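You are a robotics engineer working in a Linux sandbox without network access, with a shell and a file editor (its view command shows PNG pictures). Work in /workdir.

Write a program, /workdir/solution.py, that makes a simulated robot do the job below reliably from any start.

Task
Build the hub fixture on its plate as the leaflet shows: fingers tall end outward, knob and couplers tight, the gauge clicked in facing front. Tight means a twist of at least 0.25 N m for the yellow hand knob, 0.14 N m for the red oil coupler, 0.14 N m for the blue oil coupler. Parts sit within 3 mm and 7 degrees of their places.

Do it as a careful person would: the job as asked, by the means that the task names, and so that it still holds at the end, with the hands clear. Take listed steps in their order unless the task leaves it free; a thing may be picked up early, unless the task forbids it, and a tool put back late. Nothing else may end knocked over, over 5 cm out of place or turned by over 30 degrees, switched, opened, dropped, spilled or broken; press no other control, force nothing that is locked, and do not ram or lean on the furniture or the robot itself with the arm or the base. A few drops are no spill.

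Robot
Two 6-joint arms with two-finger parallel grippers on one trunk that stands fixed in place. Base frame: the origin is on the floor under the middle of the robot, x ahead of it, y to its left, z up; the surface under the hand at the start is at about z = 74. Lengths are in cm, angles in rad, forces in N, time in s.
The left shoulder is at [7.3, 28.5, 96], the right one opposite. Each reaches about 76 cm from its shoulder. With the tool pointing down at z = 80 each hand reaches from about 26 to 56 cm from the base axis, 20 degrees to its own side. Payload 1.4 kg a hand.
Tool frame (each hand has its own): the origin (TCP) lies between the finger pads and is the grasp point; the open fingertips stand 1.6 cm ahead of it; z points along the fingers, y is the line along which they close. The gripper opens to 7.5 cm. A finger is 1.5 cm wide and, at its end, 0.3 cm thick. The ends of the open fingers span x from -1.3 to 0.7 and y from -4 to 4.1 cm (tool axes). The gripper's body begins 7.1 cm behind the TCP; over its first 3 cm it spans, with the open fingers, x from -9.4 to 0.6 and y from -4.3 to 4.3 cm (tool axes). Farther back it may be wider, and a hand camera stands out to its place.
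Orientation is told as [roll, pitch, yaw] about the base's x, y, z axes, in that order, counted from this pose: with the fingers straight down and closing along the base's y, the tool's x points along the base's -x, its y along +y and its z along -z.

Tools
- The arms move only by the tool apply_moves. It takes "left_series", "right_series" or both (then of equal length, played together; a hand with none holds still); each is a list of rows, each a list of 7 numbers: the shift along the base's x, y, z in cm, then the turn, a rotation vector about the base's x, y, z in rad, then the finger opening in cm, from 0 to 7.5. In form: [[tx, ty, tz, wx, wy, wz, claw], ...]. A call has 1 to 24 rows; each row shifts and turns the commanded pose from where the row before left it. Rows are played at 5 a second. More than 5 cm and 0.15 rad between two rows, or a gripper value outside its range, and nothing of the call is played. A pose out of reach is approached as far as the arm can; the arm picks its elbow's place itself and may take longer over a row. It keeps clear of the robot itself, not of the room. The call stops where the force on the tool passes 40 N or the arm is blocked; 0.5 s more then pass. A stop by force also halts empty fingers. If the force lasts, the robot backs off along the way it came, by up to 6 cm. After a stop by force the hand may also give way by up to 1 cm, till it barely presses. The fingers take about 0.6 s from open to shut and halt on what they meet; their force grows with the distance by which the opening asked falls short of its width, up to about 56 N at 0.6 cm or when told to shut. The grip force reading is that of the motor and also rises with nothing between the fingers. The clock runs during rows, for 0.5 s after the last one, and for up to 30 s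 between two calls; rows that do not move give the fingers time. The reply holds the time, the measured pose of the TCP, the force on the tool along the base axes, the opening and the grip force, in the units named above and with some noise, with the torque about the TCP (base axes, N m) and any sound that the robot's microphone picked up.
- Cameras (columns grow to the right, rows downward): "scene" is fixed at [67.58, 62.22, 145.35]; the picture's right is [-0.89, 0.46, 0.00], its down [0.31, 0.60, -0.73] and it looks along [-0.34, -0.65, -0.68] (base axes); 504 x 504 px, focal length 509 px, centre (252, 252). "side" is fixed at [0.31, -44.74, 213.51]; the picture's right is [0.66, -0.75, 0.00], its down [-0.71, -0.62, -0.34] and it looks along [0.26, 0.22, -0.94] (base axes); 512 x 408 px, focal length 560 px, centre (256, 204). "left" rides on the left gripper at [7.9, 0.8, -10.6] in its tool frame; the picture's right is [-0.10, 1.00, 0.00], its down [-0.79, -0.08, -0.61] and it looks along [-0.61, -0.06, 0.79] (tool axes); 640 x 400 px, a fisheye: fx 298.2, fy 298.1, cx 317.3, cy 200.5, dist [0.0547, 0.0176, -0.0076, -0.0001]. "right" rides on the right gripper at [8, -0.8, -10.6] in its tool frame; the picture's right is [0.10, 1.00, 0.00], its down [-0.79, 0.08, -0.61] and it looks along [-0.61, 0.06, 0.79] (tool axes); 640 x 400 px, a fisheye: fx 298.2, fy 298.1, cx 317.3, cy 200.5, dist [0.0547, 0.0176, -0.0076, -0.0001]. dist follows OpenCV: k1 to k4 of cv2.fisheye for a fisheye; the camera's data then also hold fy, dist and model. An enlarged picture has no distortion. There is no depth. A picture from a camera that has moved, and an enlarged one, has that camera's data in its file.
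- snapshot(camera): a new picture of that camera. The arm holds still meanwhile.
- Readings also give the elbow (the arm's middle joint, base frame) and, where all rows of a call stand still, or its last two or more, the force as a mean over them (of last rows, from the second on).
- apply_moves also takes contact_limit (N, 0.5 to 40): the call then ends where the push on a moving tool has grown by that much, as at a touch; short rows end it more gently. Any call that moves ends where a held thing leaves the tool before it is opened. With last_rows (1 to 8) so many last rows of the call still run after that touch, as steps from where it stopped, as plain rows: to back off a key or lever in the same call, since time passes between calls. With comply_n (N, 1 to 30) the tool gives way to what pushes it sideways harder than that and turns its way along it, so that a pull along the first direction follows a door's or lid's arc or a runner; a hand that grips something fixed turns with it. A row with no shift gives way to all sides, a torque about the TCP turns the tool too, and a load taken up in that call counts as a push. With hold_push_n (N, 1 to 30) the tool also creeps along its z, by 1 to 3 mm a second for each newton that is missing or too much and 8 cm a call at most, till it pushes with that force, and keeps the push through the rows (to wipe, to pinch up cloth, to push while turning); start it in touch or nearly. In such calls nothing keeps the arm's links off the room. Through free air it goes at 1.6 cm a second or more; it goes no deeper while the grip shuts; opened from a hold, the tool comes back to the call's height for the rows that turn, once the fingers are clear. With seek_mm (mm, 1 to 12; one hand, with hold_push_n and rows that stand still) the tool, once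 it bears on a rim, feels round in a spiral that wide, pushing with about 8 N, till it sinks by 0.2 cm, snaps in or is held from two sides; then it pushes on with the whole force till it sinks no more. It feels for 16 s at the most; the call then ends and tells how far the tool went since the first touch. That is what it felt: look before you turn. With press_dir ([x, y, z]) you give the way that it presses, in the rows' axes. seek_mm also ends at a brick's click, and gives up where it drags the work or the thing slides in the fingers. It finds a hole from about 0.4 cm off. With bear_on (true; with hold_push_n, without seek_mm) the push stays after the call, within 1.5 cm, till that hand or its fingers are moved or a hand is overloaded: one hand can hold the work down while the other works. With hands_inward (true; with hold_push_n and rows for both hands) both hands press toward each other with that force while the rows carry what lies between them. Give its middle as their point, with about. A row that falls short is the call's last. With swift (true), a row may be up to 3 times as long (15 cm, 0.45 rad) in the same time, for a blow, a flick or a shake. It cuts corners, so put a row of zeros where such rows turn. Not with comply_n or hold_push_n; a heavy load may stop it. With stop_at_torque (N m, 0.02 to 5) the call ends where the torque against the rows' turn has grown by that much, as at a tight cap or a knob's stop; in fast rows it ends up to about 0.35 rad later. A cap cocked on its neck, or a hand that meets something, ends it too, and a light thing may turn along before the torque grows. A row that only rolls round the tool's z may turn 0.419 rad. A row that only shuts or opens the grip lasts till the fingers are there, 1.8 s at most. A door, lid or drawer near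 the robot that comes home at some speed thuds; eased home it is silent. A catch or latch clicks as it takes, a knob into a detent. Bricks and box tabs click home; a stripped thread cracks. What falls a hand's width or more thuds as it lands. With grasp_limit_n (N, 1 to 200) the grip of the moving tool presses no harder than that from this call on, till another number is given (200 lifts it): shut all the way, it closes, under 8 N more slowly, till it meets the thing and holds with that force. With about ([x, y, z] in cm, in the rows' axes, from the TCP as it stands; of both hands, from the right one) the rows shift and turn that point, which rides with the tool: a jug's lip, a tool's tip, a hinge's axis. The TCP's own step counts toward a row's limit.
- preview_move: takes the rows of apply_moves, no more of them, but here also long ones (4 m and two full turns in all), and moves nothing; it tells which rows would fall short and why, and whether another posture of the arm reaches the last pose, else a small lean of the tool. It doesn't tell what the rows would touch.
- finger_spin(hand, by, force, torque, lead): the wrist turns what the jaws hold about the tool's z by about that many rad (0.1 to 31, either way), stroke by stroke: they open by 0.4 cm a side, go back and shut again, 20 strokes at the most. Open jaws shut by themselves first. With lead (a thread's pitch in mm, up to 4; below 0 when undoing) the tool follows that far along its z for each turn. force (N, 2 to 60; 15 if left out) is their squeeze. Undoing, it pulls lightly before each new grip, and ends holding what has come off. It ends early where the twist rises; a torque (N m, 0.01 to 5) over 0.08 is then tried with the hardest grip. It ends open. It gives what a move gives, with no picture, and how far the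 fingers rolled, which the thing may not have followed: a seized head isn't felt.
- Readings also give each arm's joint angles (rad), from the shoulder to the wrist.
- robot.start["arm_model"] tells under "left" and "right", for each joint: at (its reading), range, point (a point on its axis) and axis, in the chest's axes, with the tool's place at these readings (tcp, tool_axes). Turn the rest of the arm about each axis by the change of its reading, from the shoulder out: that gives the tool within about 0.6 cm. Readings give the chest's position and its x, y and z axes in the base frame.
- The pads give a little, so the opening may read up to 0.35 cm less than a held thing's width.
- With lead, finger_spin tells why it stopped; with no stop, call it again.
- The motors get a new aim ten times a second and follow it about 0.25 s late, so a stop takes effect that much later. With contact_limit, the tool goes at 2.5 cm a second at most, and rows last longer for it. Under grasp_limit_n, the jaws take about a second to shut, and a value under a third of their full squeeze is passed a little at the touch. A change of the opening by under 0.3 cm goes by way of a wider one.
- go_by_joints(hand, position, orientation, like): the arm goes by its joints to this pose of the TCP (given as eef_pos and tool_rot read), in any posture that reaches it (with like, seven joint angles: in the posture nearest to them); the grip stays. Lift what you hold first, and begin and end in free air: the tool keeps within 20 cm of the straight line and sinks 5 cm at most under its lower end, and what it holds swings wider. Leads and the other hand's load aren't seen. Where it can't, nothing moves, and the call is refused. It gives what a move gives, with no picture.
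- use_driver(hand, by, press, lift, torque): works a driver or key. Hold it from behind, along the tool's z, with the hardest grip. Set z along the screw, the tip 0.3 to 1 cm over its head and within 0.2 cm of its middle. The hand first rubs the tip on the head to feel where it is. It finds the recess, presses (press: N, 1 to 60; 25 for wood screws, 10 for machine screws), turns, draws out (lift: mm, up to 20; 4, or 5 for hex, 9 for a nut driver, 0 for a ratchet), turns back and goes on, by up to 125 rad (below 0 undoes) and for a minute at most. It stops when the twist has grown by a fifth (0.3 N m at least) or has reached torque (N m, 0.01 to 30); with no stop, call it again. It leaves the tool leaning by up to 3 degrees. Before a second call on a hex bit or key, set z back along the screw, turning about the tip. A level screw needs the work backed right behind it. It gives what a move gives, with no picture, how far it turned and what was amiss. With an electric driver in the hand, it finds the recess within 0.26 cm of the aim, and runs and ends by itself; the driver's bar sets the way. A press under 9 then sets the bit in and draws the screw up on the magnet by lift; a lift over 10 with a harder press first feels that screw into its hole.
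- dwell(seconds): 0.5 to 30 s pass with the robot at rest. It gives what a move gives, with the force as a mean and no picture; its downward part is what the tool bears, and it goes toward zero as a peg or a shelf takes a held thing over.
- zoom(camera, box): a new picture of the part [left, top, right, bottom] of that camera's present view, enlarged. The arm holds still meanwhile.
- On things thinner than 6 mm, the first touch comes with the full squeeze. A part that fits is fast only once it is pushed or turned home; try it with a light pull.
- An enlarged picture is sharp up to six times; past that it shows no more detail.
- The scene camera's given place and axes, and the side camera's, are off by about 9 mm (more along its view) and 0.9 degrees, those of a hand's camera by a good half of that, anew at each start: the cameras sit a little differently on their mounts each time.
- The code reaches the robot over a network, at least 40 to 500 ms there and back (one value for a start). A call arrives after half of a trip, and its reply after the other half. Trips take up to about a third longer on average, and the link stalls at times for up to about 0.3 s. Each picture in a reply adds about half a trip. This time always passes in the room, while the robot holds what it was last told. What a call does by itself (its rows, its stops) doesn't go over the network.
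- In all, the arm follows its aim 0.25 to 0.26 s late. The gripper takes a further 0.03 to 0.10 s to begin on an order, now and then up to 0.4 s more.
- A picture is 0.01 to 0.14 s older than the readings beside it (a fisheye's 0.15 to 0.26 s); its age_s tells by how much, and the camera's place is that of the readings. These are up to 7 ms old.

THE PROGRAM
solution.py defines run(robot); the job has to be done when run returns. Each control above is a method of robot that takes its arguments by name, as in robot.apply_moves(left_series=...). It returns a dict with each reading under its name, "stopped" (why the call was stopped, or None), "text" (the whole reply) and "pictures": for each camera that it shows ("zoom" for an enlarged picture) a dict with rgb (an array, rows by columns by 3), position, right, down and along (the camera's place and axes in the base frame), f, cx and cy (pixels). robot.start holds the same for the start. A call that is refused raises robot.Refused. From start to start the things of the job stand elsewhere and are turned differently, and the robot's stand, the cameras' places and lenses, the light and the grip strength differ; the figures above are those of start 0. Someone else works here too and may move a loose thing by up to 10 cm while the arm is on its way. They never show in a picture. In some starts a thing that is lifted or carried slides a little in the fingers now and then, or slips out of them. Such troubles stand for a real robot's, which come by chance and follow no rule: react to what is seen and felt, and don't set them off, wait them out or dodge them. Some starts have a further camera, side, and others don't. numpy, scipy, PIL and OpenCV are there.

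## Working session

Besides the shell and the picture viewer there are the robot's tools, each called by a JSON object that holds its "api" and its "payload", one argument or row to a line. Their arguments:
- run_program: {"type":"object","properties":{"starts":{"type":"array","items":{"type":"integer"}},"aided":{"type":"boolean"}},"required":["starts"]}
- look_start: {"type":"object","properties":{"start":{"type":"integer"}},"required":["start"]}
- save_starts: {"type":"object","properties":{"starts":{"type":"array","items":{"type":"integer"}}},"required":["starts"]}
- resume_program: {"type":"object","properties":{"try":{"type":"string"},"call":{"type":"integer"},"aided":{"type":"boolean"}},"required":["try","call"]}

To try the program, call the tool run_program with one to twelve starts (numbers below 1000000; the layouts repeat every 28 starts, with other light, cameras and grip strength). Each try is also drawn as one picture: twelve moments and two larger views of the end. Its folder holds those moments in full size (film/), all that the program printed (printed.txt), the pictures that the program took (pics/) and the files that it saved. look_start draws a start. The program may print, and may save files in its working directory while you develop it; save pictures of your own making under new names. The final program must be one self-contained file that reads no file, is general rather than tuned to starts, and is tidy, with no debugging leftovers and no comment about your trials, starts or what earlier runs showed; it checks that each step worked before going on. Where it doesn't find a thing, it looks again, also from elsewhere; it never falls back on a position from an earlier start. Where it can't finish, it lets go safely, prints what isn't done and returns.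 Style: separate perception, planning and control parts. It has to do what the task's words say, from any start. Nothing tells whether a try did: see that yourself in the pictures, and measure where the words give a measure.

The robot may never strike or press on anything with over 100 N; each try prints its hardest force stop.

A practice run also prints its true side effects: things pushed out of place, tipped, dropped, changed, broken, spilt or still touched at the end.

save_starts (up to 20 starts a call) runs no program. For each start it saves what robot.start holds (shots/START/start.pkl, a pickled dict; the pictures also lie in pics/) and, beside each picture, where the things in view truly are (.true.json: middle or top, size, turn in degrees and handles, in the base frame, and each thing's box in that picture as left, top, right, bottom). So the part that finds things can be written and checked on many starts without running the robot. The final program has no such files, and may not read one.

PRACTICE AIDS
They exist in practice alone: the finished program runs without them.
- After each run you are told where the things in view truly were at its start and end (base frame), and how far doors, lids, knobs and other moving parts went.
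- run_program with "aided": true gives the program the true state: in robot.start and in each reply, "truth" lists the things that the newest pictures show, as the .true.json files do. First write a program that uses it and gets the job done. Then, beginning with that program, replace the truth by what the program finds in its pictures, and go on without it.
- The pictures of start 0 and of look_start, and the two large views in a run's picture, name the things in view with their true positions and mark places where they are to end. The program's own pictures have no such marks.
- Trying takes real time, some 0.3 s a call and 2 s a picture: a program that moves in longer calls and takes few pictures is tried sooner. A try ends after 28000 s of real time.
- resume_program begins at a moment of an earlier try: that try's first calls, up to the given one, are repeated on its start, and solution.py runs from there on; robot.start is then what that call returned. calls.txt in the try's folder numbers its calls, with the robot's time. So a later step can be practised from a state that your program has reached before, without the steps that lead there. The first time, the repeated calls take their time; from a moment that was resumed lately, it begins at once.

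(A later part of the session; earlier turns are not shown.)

View /workdir/w/a.png

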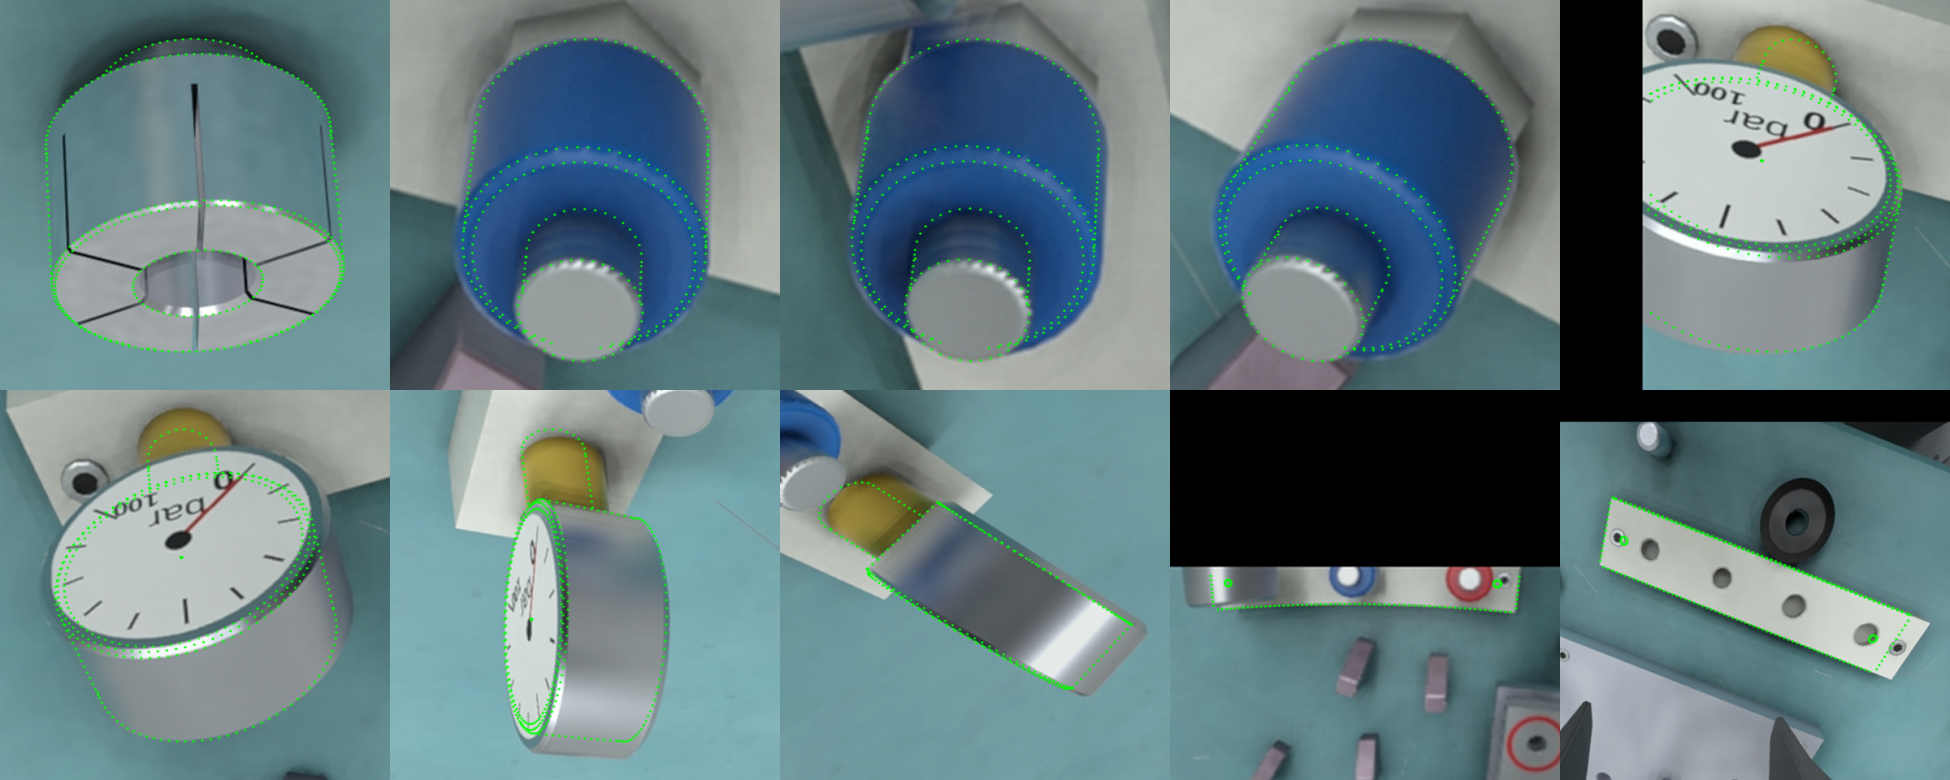

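```bash
cd /workdir && ls . src dev w runs && wc -l src/*.py dev/*.py && cat src/a_geometry.py src/b_models.py
```

```text
.:
__pycache__
dev
pics
runs
shots
solution.py
src
start0
w

dev:
base.py
e1.py
e2.py
e3.py
e4.py
e5.py
e6.py
lib.py
mk.sh
multi.py

runs:
003_start0
004_start0
005_start0
005_start12
005_start2
005_start4
006_start0
006_start2
007_start0
008_start0
009_start0
010_start0
011_start0
012_start0
013_start0
014_start0

src:
a_geometry.py
b_models.py
c_linkage.py
d_edges.py
g_arm.py

w:
a.png
b.png
ba0.py
cal.pkl
fing.py
geo.py
kin.py
lay.png
m_scene0.png
m_scene1.png
m_scene2.png
mont.py
plate.json
plates.pkl
plot.py
stat.py
stat2.py
t.py
t2.py
tile.py
  202 src/a_geometry.py
   66 src/b_models.py
  125 src/c_linkage.py
  176 src/d_edges.py
   86 src/g_arm.py
   54 dev/base.py
   33 dev/e1.py
   29 dev/e2.py
   19 dev/e3.py
   15 dev/e4.py
   16 dev/e5.py
   75 dev/e6.py
   26 dev/lib.py
   74 dev/multi.py
  996 total
import functools
import itertools
import math

import cv2
import numpy as np
from scipy import ndimage
from scipy.spatial import ConvexHull
from scipy.spatial.transform import Rotation

# =============================================================================
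# Geometry (lengths in cm, angles in rad, poses as 4 x 4 matrices)
# =============================================================================

UP = np.array([0.0, 0.0, 1.0])
DEG = math.pi / 180


def pose(position=(0, 0, 0), rotation=None):
    out = np.eye(4)
    out[:3, 3] = position
    if rotation is not None:
        out[:3, :3] = rotation
    return out


def inverse(frame):
    return pose(-frame[:3, :3].T @ frame[:3, 3], frame[:3, :3].T)


def carry(frame, points):
    return np.asarray(points, float) @ frame[:3, :3].T + frame[:3, 3]


def turn(vector):
    return cv2.Rodrigues(np.asarray(vector, float).reshape(3, 1))[0]


def turn_vector(rotation):
    return Rotation.from_matrix(rotation).as_rotvec()


def about_x(angle):
    return turn((angle, 0, 0))


def about_y(angle):
    return turn((0, angle, 0))


def about_z(angle):
    return turn((0, 0, angle))


def upright(x, y, z, yaw=0.0):
    return pose((x, y, z), about_z(yaw))


def yaw_of(frame):
    return math.atan2(frame[1, 0] - frame[0, 1], frame[0, 0] + frame[1, 1])


def lean_of(frame):
    return math.acos(np.clip(frame[2, 2], -1, 1))


def wrap(angle, period=2 * math.pi):
    return (angle + period / 2) % period - period / 2


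def unit(vector):
    return vector / np.maximum(np.linalg.norm(vector, axis=-1, keepdims=True), 1e-12)


def twist(step):
    return pose(step[:3], turn(step[3:]))


def twist_of(frame):
    return np.r_[frame[:3, 3], turn_vector(frame[:3, :3])]


def blend(first, second, share):
    swing = turn_vector(second[:3, :3] @ first[:3, :3].T)
    return pose(first[:3, 3] + share * (second[:3, 3] - first[:3, 3]),
                turn(share * swing) @ first[:3, :3])


def shifted(frame, offset):
    return pose(frame[:3, 3] + offset, frame[:3, :3])


class Solid:
    """A convex body, given by its corners."""

    def __init__(self, corners):
        self.corners = np.asarray(corners, float)
        planes = np.unique(ConvexHull(self.corners).equations.round(5), axis=0)
        self.normals, self.offsets = planes[:, :3], planes[:, 3]

    def distance(self, points):
        """A lower bound of the distance of each point, negative inside."""
        return (points @ self.normals.T + self.offsets).max(axis=-1)

    def hides(self, eye, points, margin):
        """Which points lie behind the body, grown by the margin, as seen from the eye."""
        height = self.normals @ eye + self.offsets - margin
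        slope = (points - eye) @ self.normals.T
        with np.errstate(divide="ignore", invalid="ignore"):
            share = -height / slope
        enter = np.where(slope < 0, share, 0).max(axis=1)
        leave = np.where(slope >= 0, share, 1).min(axis=1)
        return np.maximum(enter, 0) < np.minimum(leave, 1)


class Shape:
    """The visible edges of a thing and the convex bodies that it is made of."""

    def __init__(self, spacing):
        self.spacing = spacing
        self.points, self.tangents = np.zeros((0, 3)), np.zeros((0, 3))
        self.walls, self.solids = [], []

    def count(self, length):
        return max(2, round(length / self.spacing))

    def line(self, start, end):
        start, end = np.asarray(start, float), np.asarray(end, float)
        count = self.count(np.linalg.norm(end - start))
        shares = (np.arange(count)[:, None] + 1) / (count + 1)
        self.points = np.vstack([self.points, start + shares * (end - start)])
        self.tangents = np.vstack([self.tangents, np.tile(unit(end - start), (count, 1))])
        return self

    def loop(self, corners):
        for start, end in zip(corners, np.roll(corners, 1, axis=0)):
            self.line(start, end)
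        return self

    def ring(self, radius, z, frame=np.eye(4)):
        angles = np.linspace(0, 2 * math.pi, max(14, self.count(6.3 * radius)), endpoint=False)
        cos, sin = np.cos(angles), np.sin(angles)
        self.points = np.vstack([self.points, carry(frame, np.c_[radius * cos, radius * sin, z + 0 * cos])])
        self.tangents = np.vstack([self.tangents, np.c_[-sin, cos, 0 * cos] @ frame[:3, :3].T])
        return self

    def prism(self, first, second):
        first, second = np.asarray(first, float), np.asarray(second, float)
        self.loop(first).loop(second)
        for start, end in zip(first, second):
            self.line(start, end)
        self.solids.append(Solid(np.vstack([first, second])))
        return self

    def box(self, x0, x1, y0, y1, z0, z1):
        outline = [(x0, y0), (x1, y0), (x1, y1), (x0, y1)]
        return self.prism([(x, y, z0) for x, y in outline], [(x, y, z1) for x, y in outline])

    def lathe(self, *profile, frame=np.eye(4), rims=True):
        """A convex round body about the z axis of the frame, from (radius, z) pairs going upward."""
        angles = np.linspace(0, 2 * math.pi, 24, endpoint=False)
        self.solids.append(Solid(carry(frame, [(radius * math.cos(angle), radius * math.sin(angle), z)
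                                               for radius, z in profile for angle in angles])))
        for (low_radius, low), (high_radius, high) in zip(profile, profile[1:]):
            if high - low > 0.3:
                count = self.count(high - low)
                shares = (np.arange(count) + 1) / (count + 1)
                self.walls.append((frame, low_radius + shares * (high_radius - low_radius),
                                   low + shares * (high - low), (high_radius - low_radius) / (high - low)))
        for radius, z in profile if rims else ():
            self.ring(radius, z, frame)
        return self

    def edges(self, eye):
        """Points and directions of the edges and outlines, and which of them the eye sees."""
        points, tangents = [self.points], [self.tangents]
        for frame, radii, heights, taper in self.walls:
            x, y, z = carry(inverse(frame), eye)
            touch = (radii[0] + taper * (z - heights[0])) / max(math.hypot(x, y), 1e-6)
            for sign in (1, -1):
                angle = math.atan2(y, x) + sign * math.acos(min(1.0, max(-1.0, touch)))
                cos, sin = math.cos(angle), math.sin(angle)
                inward = 1.0 if abs(touch) < 1 else 0.5
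                points.append(carry(frame, np.c_[inward * radii * cos, inward * radii * sin, heights]))
                tangents.append(np.tile(frame[:3, :3] @ unit(np.array([taper * cos, taper * sin, 1])), (len(radii), 1)))
        points, tangents = np.vstack(points), np.vstack(tangents)
        return points, tangents, ~self.hides(eye, points, -0.012)

    def hides(self, eye, points, margin):
        hidden = np.zeros(len(points), bool)
        for solid in self.solids:
            hidden |= solid.hides(eye, points, margin)
        return hidden

    def distance(self, points):
        return np.min([solid.distance(points) for solid in self.solids], axis=0)

    @property
    def corners(self):
        return np.vstack([solid.corners for solid in self.solids])


# =============================================================================
# Models: the hand, the fixture and its parts
# =============================================================================

TABLE_Z = 74.0
PLATE_THICKNESS = 1.6
OPEN = 7.5


def finger_outline(gap):
    """The edges of both fingers that stand out against the background in the hand's camera."""
    shape = Shape(0.17)
    for sign in (1, -1):
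        tip, knee, root, inner_tip, heel, back = (np.array([x, sign * (y + gap / 2), z]) for x, y, z in (
            (0.532, 0.268, 1.642), (0.508, 0.78, -1.127), (0.573, 2.46, -5.267),
            (0.321, 0.015, 1.806), (-1.29, -0.021, 0.844), (-4.426, 0.18, -2.721)))
        for start, end in ((tip, knee), (knee, root), (inner_tip, heel), (heel, back), (tip, inner_tip)):
            shape.line(0.92 * start + 0.08 * end, 0.08 * start + 0.92 * end)
    return shape


@functools.lru_cache(maxsize=64)
def hand_shape(gap, mirror):
    """Fingers, gripper body, wrist and camera in the tool frame."""
    shape = Shape(0.3)
    sections = [(1.8, 0.1, 0.5, 0.27), (0.84, -1.3, 0.55, 0.43), (-1.13, -3.05, 0.55, 0.8),
                (-2.72, -4.45, 0.57, 1.45), (-5.27, -8.0, 0.6, 2.46), (-7.1, -9.4, 0.6, 2.5)]
    for sign in (1, -1):
        loops = [[(back, sign * gap / 2, z), (front, sign * gap / 2, z), (front, sign * (gap / 2 + thick), z),
                  (back, sign * (gap / 2 + thick), z)] for z, back, front, thick in sections]
        for lower, upper in zip(loops, loops[1:]):
            shape.prism(lower, upper)
        shape.spacing = 0.3
    shape.spacing = 0.8
    shape.box(-9.4, 0.9, -5.0, 5.0, -10.1, -6.6).box(-8.6, -0.2, -4.2, 4.2, -24.0, -10.1)
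    return shape


@functools.lru_cache(maxsize=2)
def camera_shape(mirror):
    shape = Shape(0.8).box(7.0, 11.2, -0.8 * mirror - 1.7, -0.8 * mirror + 1.7, -14.0, -9.4)
    return shape.box(0, 8, -1.7, 1.7, -16.0, -11.5)


DOWEL_HOLES = [(2.105, -5.081), (-2.105, 5.081)]
PORTS = {"red coupler": (-5.8, -14.5), "blue coupler": (0.0, -14.5), "gauge": (5.8, -14.5)}
MANIFOLD_HEIGHT, STUD_HEIGHT = 2.5, 9.4


def plate_shape():
    """The origin is the foot of the stud, x points away from the robot."""
    shape = Shape(0.5).box(-8.5, 8.5, -17, 9, -PLATE_THICKNESS, 0).box(-8, 8, -16.5, -12.5, 0, MANIFOLD_HEIGHT)
    shape.lathe((0.49, 0), (0.49, STUD_HEIGHT), rims=False).ring(0.39, STUD_HEIGHT)
    for x, y in DOWEL_HOLES:
        shape.ring(0.62, 0, upright(x, y, 0))
    for x, y in itertools.product((-7.3, 7.3), (-10, 7.8)):
        shape.ring(0.42, 0.14, upright(x, y, 0)).ring(0.19, 0.14, upright(x, y, 0))
    for name, (x, y) in PORTS.items():
        for radius in (0.51,) if name == "gauge" else (0.52, 1.5, 1.8):
            shape.ring(radius, MANIFOLD_HEIGHT, upright(x, y, 0))
    return shape


PLATE = plate_shape()
```

```bash
cd /workdir && cat src/c_linkage.py src/d_edges.py
```

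```text
# =============================================================================
# The arm's linkage, and what its readings leave out
# =============================================================================

TOOL_DOWN = np.diag([-1.0, 1.0, -1.0])
UPPER_ARM, FOREARM, FOREARM_BEND = 26.4, math.hypot(24.5, 6), math.atan2(6, 24.5)
WRIST_LINK, WRIST_TO_TCP = 7.42, np.array([4.4, 0.0, 16.61])
JOINT_LOW = np.array([-2.0, -1.53, FOREARM_BEND + 0.25, -1.535, 0.04, -2.059])
JOINT_HIGH = np.array([2.2, 2.05, 2.9, 1.535, 3.10, 2.059])
JOINT_MIDDLE = np.array([0.5, 0.4, 1.5, 1.0, 1.57, 0.0])

OFFSETS, GAINS, PLAY, FOOT, MOUNT = slice(0, 6), slice(6, 12), slice(12, 14), slice(14, 20), slice(20, 26)
ERROR_SPREAD = np.r_[0.025, 0.015, 0.015, 0.06, 0.04, 0.05, [0.008] * 6, 0.003, 0.003,
                     0.3, 0.3, 0.8, 0.007, 0.012, 0.001, 0.5, 0.5, 0.7, [0.008] * 3]
UNEXPLAINED = np.array([0.05] * 3 + [0.002] * 3)


class Linkage:
    """Maps joint readings to the pose that the robot tells, and to the pose that the tool truly has."""

    def __init__(self, side, told_mount):
        self.mirror = 1.0 if side == "right" else -1.0
        self.shoulder = np.array([6.0, -30.0 * self.mirror, 96.0])
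        self.told_mount = told_mount
        self.mount_information, self.mount_seen = np.zeros((6, 6)), np.zeros(6)
        self.adopt(np.zeros(len(ERROR_SPREAD)))

    def adopt(self, errors):
        self.errors = errors
        self.mount = self.told_mount @ twist(errors[MOUNT])
        self.foot = pose(self.shoulder) @ twist(errors[FOOT]) @ pose(-self.shoulder)
        self.unfoot = inverse(self.foot)

    def told_pose(self, joints):
        upper, fore, link = joints[1], joints[1] + joints[2] - FOREARM_BEND, joints[1:4].sum()
        out = 2 + UPPER_ARM * math.sin(upper) + FOREARM * math.sin(fore) + WRIST_LINK * math.sin(link)
        up = UPPER_ARM * math.cos(upper) + FOREARM * math.cos(fore) + WRIST_LINK * math.cos(link)
        heading = about_z(self.mirror * joints[0])
        rotation = (heading @ about_y(link - math.pi) @ about_x(self.mirror * (math.pi / 2 - joints[4]))
                    @ about_z(-self.mirror * joints[5]) @ TOOL_DOWN)
        return pose(self.shoulder + heading @ (out, 0, up) + rotation @ WRIST_TO_TCP, rotation)

    def told_joints(self, tool):
        """The joints for a told pose; an arm that is too short comes out stretched."""
        x, y, z = tool[:3, 3] - tool[:3, :3] @ WRIST_TO_TCP - self.shoulder
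        heading = math.atan2(y, x)
        wrist = about_z(-heading) @ tool[:3, :3] @ TOOL_DOWN
        pitch, roll = math.atan2(wrist[0, 2], wrist[2, 2]), math.asin(min(1, max(-1, -wrist[1, 2])))
        out, up = math.hypot(x, y) - 2 + WRIST_LINK * math.sin(pitch), z + WRIST_LINK * math.cos(pitch)
        fold = (out * out + up * up - UPPER_ARM ** 2 - FOREARM ** 2) / (2 * UPPER_ARM * FOREARM)
        fold = math.acos(min(1, max(-1, fold)))
        upper = math.atan2(out, up) - math.atan2(FOREARM * math.sin(fold), UPPER_ARM + FOREARM * math.cos(fold))
        elbow = fold + FOREARM_BEND
        return np.array([self.mirror * heading, upper, elbow, pitch + math.pi - upper - elbow,
                         math.pi / 2 - self.mirror * roll, -self.mirror * math.atan2(wrist[1, 0], wrist[1, 1])])

    def _slack(self, joints):
        """How far each joint truly stands from its reading; the wrist's play follows the hand's weight."""
        pitch, roll = joints[1:4].sum() - math.pi, joints[4] - math.pi / 2
        loads = np.array([math.sin(pitch), math.sin(roll) * math.cos(pitch)])
        slack = self.errors[OFFSETS] + self.errors[GAINS] * (joints - JOINT_MIDDLE)
        slack[3:5] += self.errors[PLAY] * np.tanh(loads / 0.05)
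        return slack

    def tool(self, joints):
        return self.foot @ self.told_pose(joints + self._slack(joints))

    def camera(self, joints):
        return self.tool(joints) @ self.mount

    def joints(self, tool):
        """The readings at which the tool truly has this pose."""
        true = self.told_joints(self.unfoot @ tool)
        return true - self._slack(true - self._slack(true - self.errors[OFFSETS]))


def joint_margin(joints):
    return min((joints - JOINT_LOW).min(), (JOINT_HIGH - joints).min())


class Sighting:
    """The plate's pose in a hand camera's frame, with the joint readings at that moment."""

    def __init__(self, linkage, joints, local, information):
        self.linkage, self.joints, self.local = linkage, joints, local
        doubt = np.linalg.inv(information + 1e-3 * np.eye(6)) + np.diag(UNEXPLAINED ** 2)
        self.weight = np.linalg.cholesky(np.linalg.inv(doubt)).T

    def miss(self, plate):
        return self.weight @ twist_of(inverse(self.linkage.camera(self.joints) @ self.local) @ plate)


def calibrate(linkages, sightings, plate, rounds=3):
    """Adjust the linkages' errors and the plate's place until all sightings agree; gives the plate."""
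    size, nudge = len(ERROR_SPREAD), 1e-5
    for _ in range(rounds):
        normal, pull = 1e-3 * np.eye(len(linkages) * size + 3), np.zeros(len(linkages) * size + 3)
        for index, linkage in enumerate(linkages):
            own, errors = np.arange(index * size, (index + 1) * size), linkage.errors
            normal[own, own] += ERROR_SPREAD ** -2
            pull[own] -= errors / ERROR_SPREAD ** 2
            normal[np.ix_(own[MOUNT], own[MOUNT])] += linkage.mount_information
            pull[own[MOUNT]] += linkage.mount_information @ (linkage.mount_seen - errors[MOUNT])
            seen = [sighting for sighting in sightings if sighting.linkage is linkage]
            if not seen:
                continue
            misses = np.array([sighting.miss(plate) for sighting in seen])
            columns = []
            for step in nudge * np.eye(size + 3):
                linkage.adopt(errors + step[:size])
                moved = plate @ upright(step[-3], step[-2], 0, step[-1])
                columns.append((np.array([sighting.miss(moved) for sighting in seen]) - misses).ravel() / nudge)
            linkage.adopt(errors)
            squares = (misses ** 2).sum(axis=1)
            weights = np.repeat(1 / (1 + squares / max(12, 2 * np.median(squares))), 6)
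            slopes, used = np.array(columns), np.r_[own, -3, -2, -1]
            normal[np.ix_(used, used)] += (slopes * weights) @ slopes.T
            pull[used] -= (slopes * weights) @ misses.ravel()
        step = np.linalg.solve(normal, pull)
        for index, linkage in enumerate(linkages):
            linkage.adopt(linkage.errors + step[index * size:(index + 1) * size])
        plate = plate @ upright(step[-3], step[-2], 0, step[-1])
    return plate


# =============================================================================
# Perception: pictures and the fitting of shapes to their edges
# =============================================================================

class View:
    """One picture with its lens and the camera's pose in the room."""

    def __init__(self, picture, frame=None):
        self.rgb = np.ascontiguousarray(picture["rgb"])
        self.height, self.width = self.rgb.shape[:2]
        self.focal = np.array([picture["f"], picture.get("fy", picture["f"])])
        self.centre = np.array([picture["cx"], picture["cy"]]) - 0.5
        self.distortion = picture.get("dist")
        self.given = pose(picture["position"], Rotation.from_matrix(np.column_stack(
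            [picture["right"], picture["down"], picture["along"]])).as_matrix())
        self.frame = self.given if frame is None else frame
        self.linkage, self.joints, self.gap, self.screens = None, None, OPEN, []
        tone = np.log(self.rgb.astype(np.float32) + 24)
        self.tone = cv2.GaussianBlur(tone, (0, 0), 0.8)
        self._grains = {}

    def locate(self):
        """Take a hand camera's pose, and the hand's place in its picture, from the arm's calibration."""
        self.frame = self.linkage.camera(self.joints)
        self.screens = [(hand_shape(round(self.gap, 1), self.linkage.mirror), inverse(self.linkage.mount))]

    def _bend(self, angle):
        k, square = self.distortion, angle * angle
        return angle * (1 + square * (k[0] + square * (k[1] + square * (k[2] + square * k[3]))))

    def pixels(self, points):
        """Where points given in the camera's own frame appear."""
        flat = points[..., :2]
        if self.distortion is None:
            return flat / np.maximum(points[..., 2:], 1e-3) * self.focal + self.centre
        radius = np.maximum(np.linalg.norm(flat, axis=-1, keepdims=True), 1e-9)
        angle = np.minimum(np.arctan2(radius, points[..., 2:]), 1.4)
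        return flat / radius * self._bend(angle) * self.focal + self.centre

    def project(self, points):
        return self.pixels(carry(inverse(self.frame), points))

    def rays(self, pixels):
        flat = (np.asarray(pixels, float) - self.centre) / self.focal
        if self.distortion is None:
            local = unit(np.concatenate([flat, np.ones_like(flat[..., :1])], axis=-1))
        else:
            radius = np.maximum(np.linalg.norm(flat, axis=-1, keepdims=True), 1e-9)
            angles = np.linspace(0, 1.4, 300)
            angle = np.interp(radius, self._bend(angles), angles)
            local = np.concatenate([flat / radius * np.sin(angle), np.cos(angle)], axis=-1)
        return local @ self.frame[:3, :3].T

    def on_level(self, pixels, z):
        """The points at height z that the pixels show."""
        rays, eye = self.rays(pixels), self.frame[:3, 3]
        return eye + rays * (z - eye[2]) / np.minimum(rays[..., 2:], -0.02)

    def inside(self, pixels, border=3):
        within = ((pixels >= border) & (pixels < np.array([self.width, self.height]) - border)).all(axis=-1)
        if self.distortion is not None:
            within &= np.linalg.norm((pixels - self.centre) / self.focal, axis=-1) < 1.15
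        return within

    def screened(self, points, others=(), margin=0.12):
        """Which points (camera frame) lie behind the hand or behind the other things."""
        hidden = np.zeros(len(points), bool)
        to_camera = inverse(self.frame)
        for shape, frame in self.screens + [(shape, to_camera @ frame) for shape, frame in others]:
            back = inverse(frame)
            hidden |= shape.hides(back[:3, 3], carry(back, points), margin)
        return hidden

    def sample(self, image, pixels):
        pixels = pixels.astype(np.float32)
        return cv2.remap(image, pixels[..., 0], pixels[..., 1], cv2.INTER_LINEAR,
                         borderMode=cv2.BORDER_REPLICATE)

    def grain(self, shrink):
        """Strength and doubled direction of the edges in the picture made smaller by this factor."""
        if shrink not in self._grains:
            small = cv2.resize(self.tone, None, fx=1 / shrink, fy=1 / shrink, interpolation=cv2.INTER_AREA)
            small = cv2.GaussianBlur(small, (0, 0), 0.7)
            x, y = (cv2.Sobel(small, cv2.CV_32F, *order, scale=0.125) for order in ((1, 0), (0, 1)))
            self._grains[shrink] = np.dstack([(x * x - y * y).sum(axis=2), (2 * x * y).sum(axis=2)])
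        return self._grains[shrink]

    def crossings(self, pixels, normals, reach, keep=4):
        """Offsets and strengths of the clearest edges that cross each normal."""
        steps = np.arange(-reach - 2, reach + 3.0)
        sideways = normals[:, ::-1] * (1, -1)
        line = pixels[:, None] + steps[None, :, None] * normals[:, None]
        profile = sum(self.sample(self.tone, line + side * sideways[:, None]) for side in (-2, -1, 0, 1, 2)) / 5
        change = np.linalg.norm(profile[:, 2:] - profile[:, :-2], axis=2)
        before, middle, after = change[:, :-2], change[:, 1:-1], change[:, 2:]
        peak = (middle >= before) & (middle > after) & (middle > 0.035)
        offsets = steps[2:-2] + 0.5 * (before - after) / np.minimum(before + after - 2 * middle, -1e-6)
        strengths = np.where(peak, middle, 0)
        best = np.argsort(-strengths, axis=1)[:, :keep]
        return np.take_along_axis(offsets, best, 1), np.take_along_axis(strengths, best, 1)


def seen_edges(view, shape, local, others=()):
    """The visible edge points of a shape that has the pose local in the camera's frame."""
    points, tangents, seen = shape.edges(inverse(local)[:3, 3])
    placed = carry(local, points)
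    pixels = view.pixels(placed)
    along = view.pixels(carry(local, points + 0.01 * tangents)) - pixels
    seen &= view.inside(pixels) & (placed[:, 2] > 1)
    seen[seen] = ~view.screened(placed[seen], others)
    return points[seen], pixels[seen], unit(along[seen])[:, ::-1] * (1, -1), seen


def edge_slopes(view, local, points, normals):
    """Pixels of the points, and how they move along the normals with a twist of the shape."""
    pixels = view.pixels(carry(local, points))
    placed = carry(local, points)
    slide = np.stack([((view.pixels(placed + 0.01 * axis) - pixels) * normals).sum(axis=1) / 0.01
                      for axis in local[:3, :3].T], axis=1)
    return pixels, np.hstack([slide, np.cross(points, slide)])


class Fit:
    """A fitted pose in the room, the share of edges that bear it out, and its information matrix."""

    def __init__(self, frame, support=0.0, count=0, information=None):
        self.frame, self.support, self.count, self.information = frame, support, count, information


def fit_shape(view, shape, guess, spread, reaches=(8, 4, 3), others=(), prior=None):
    """Move a shape onto the picture's edges; spread tells how far each twist axis may stray from the prior."""
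    local = inverse(view.frame) @ guess
    anchor = inverse(view.frame) @ (guess if prior is None else prior)
    stiffness = np.diag(np.asarray(spread, float) ** -2) if np.ndim(spread) == 1 else spread
    for reach in reaches:
        points, origin, normals, _ = seen_edges(view, shape, local, others)
        if len(points) < 8:
            return Fit(guess)
        offsets, strengths = view.crossings(origin, normals, reach)
        clarity = strengths / (strengths + 0.12)
        for width in (0.6 * reach, 0.45 * reach, 0.3 * reach, 0.3 * reach):
            width = max(width, 0.7)
            pixels, slopes = edge_slopes(view, local, points, normals)
            misses = offsets - ((pixels - origin) * normals).sum(axis=1)[:, None]
            votes = clarity * np.exp(-0.5 * (misses / width) ** 2)
            best = votes.argmax(axis=1)[:, None]
            miss, vote = np.take_along_axis(misses, best, 1)[:, 0], np.take_along_axis(votes, best, 1)[:, 0]
            weights = vote / (2.0 * width) ** 2
            information = slopes.T @ (slopes * weights[:, None])
            pull = slopes.T @ (weights * miss) - stiffness @ twist_of(inverse(anchor) @ local)
            local = local @ twist(np.linalg.solve(information + stiffness, pull))
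    return Fit(view.frame @ local, float(np.mean((np.abs(miss) < 1.2) & (vote > 0))), len(points), information)


def slide_shape(view, shape, guess, radius, others=(), level=True):
    """Shift a shape, level or across the line of sight, by up to radius to where most edges run along its own."""
    points, pixels, normals, _ = seen_edges(view, shape, inverse(view.frame) @ guess, others)
    if len(points) < 8:
        return guess, 0.0
    keep = np.linspace(0, len(points) - 1, min(len(points), 160)).astype(int)
    middle = carry(guess, points.mean(axis=0))
    distance = np.linalg.norm(middle - view.frame[:3, 3])
    reach = radius * view.focal[0] / distance
    shrink = int(max(1, round(reach / 18)))
    steps = np.arange(-round(reach / shrink), round(reach / shrink) + 1)
    shifts = np.stack(np.meshgrid(steps, steps), axis=-1).reshape(-1, 2)
    shifts = shifts[np.linalg.norm(shifts, axis=1) <= steps[-1] + 0.5]
    grain = view.sample(view.grain(shrink), (pixels[keep] + 0.5) / shrink - 0.5 + shifts[:, None])
    x, y = normals[keep].T
    across = np.sqrt(np.maximum(grain[..., 0] * (x * x - y * y) + grain[..., 1] * 2 * x * y, 0))
    scores = (across / (across + 0.04)).mean(axis=1)
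    target = view.project(middle) + shrink * shifts[scores.argmax()]
    moved = view.on_level(target, middle[2]) if level else view.frame[:3, 3] + distance * view.rays(target)
    return shifted(guess, moved - middle), float(scores.max())
```

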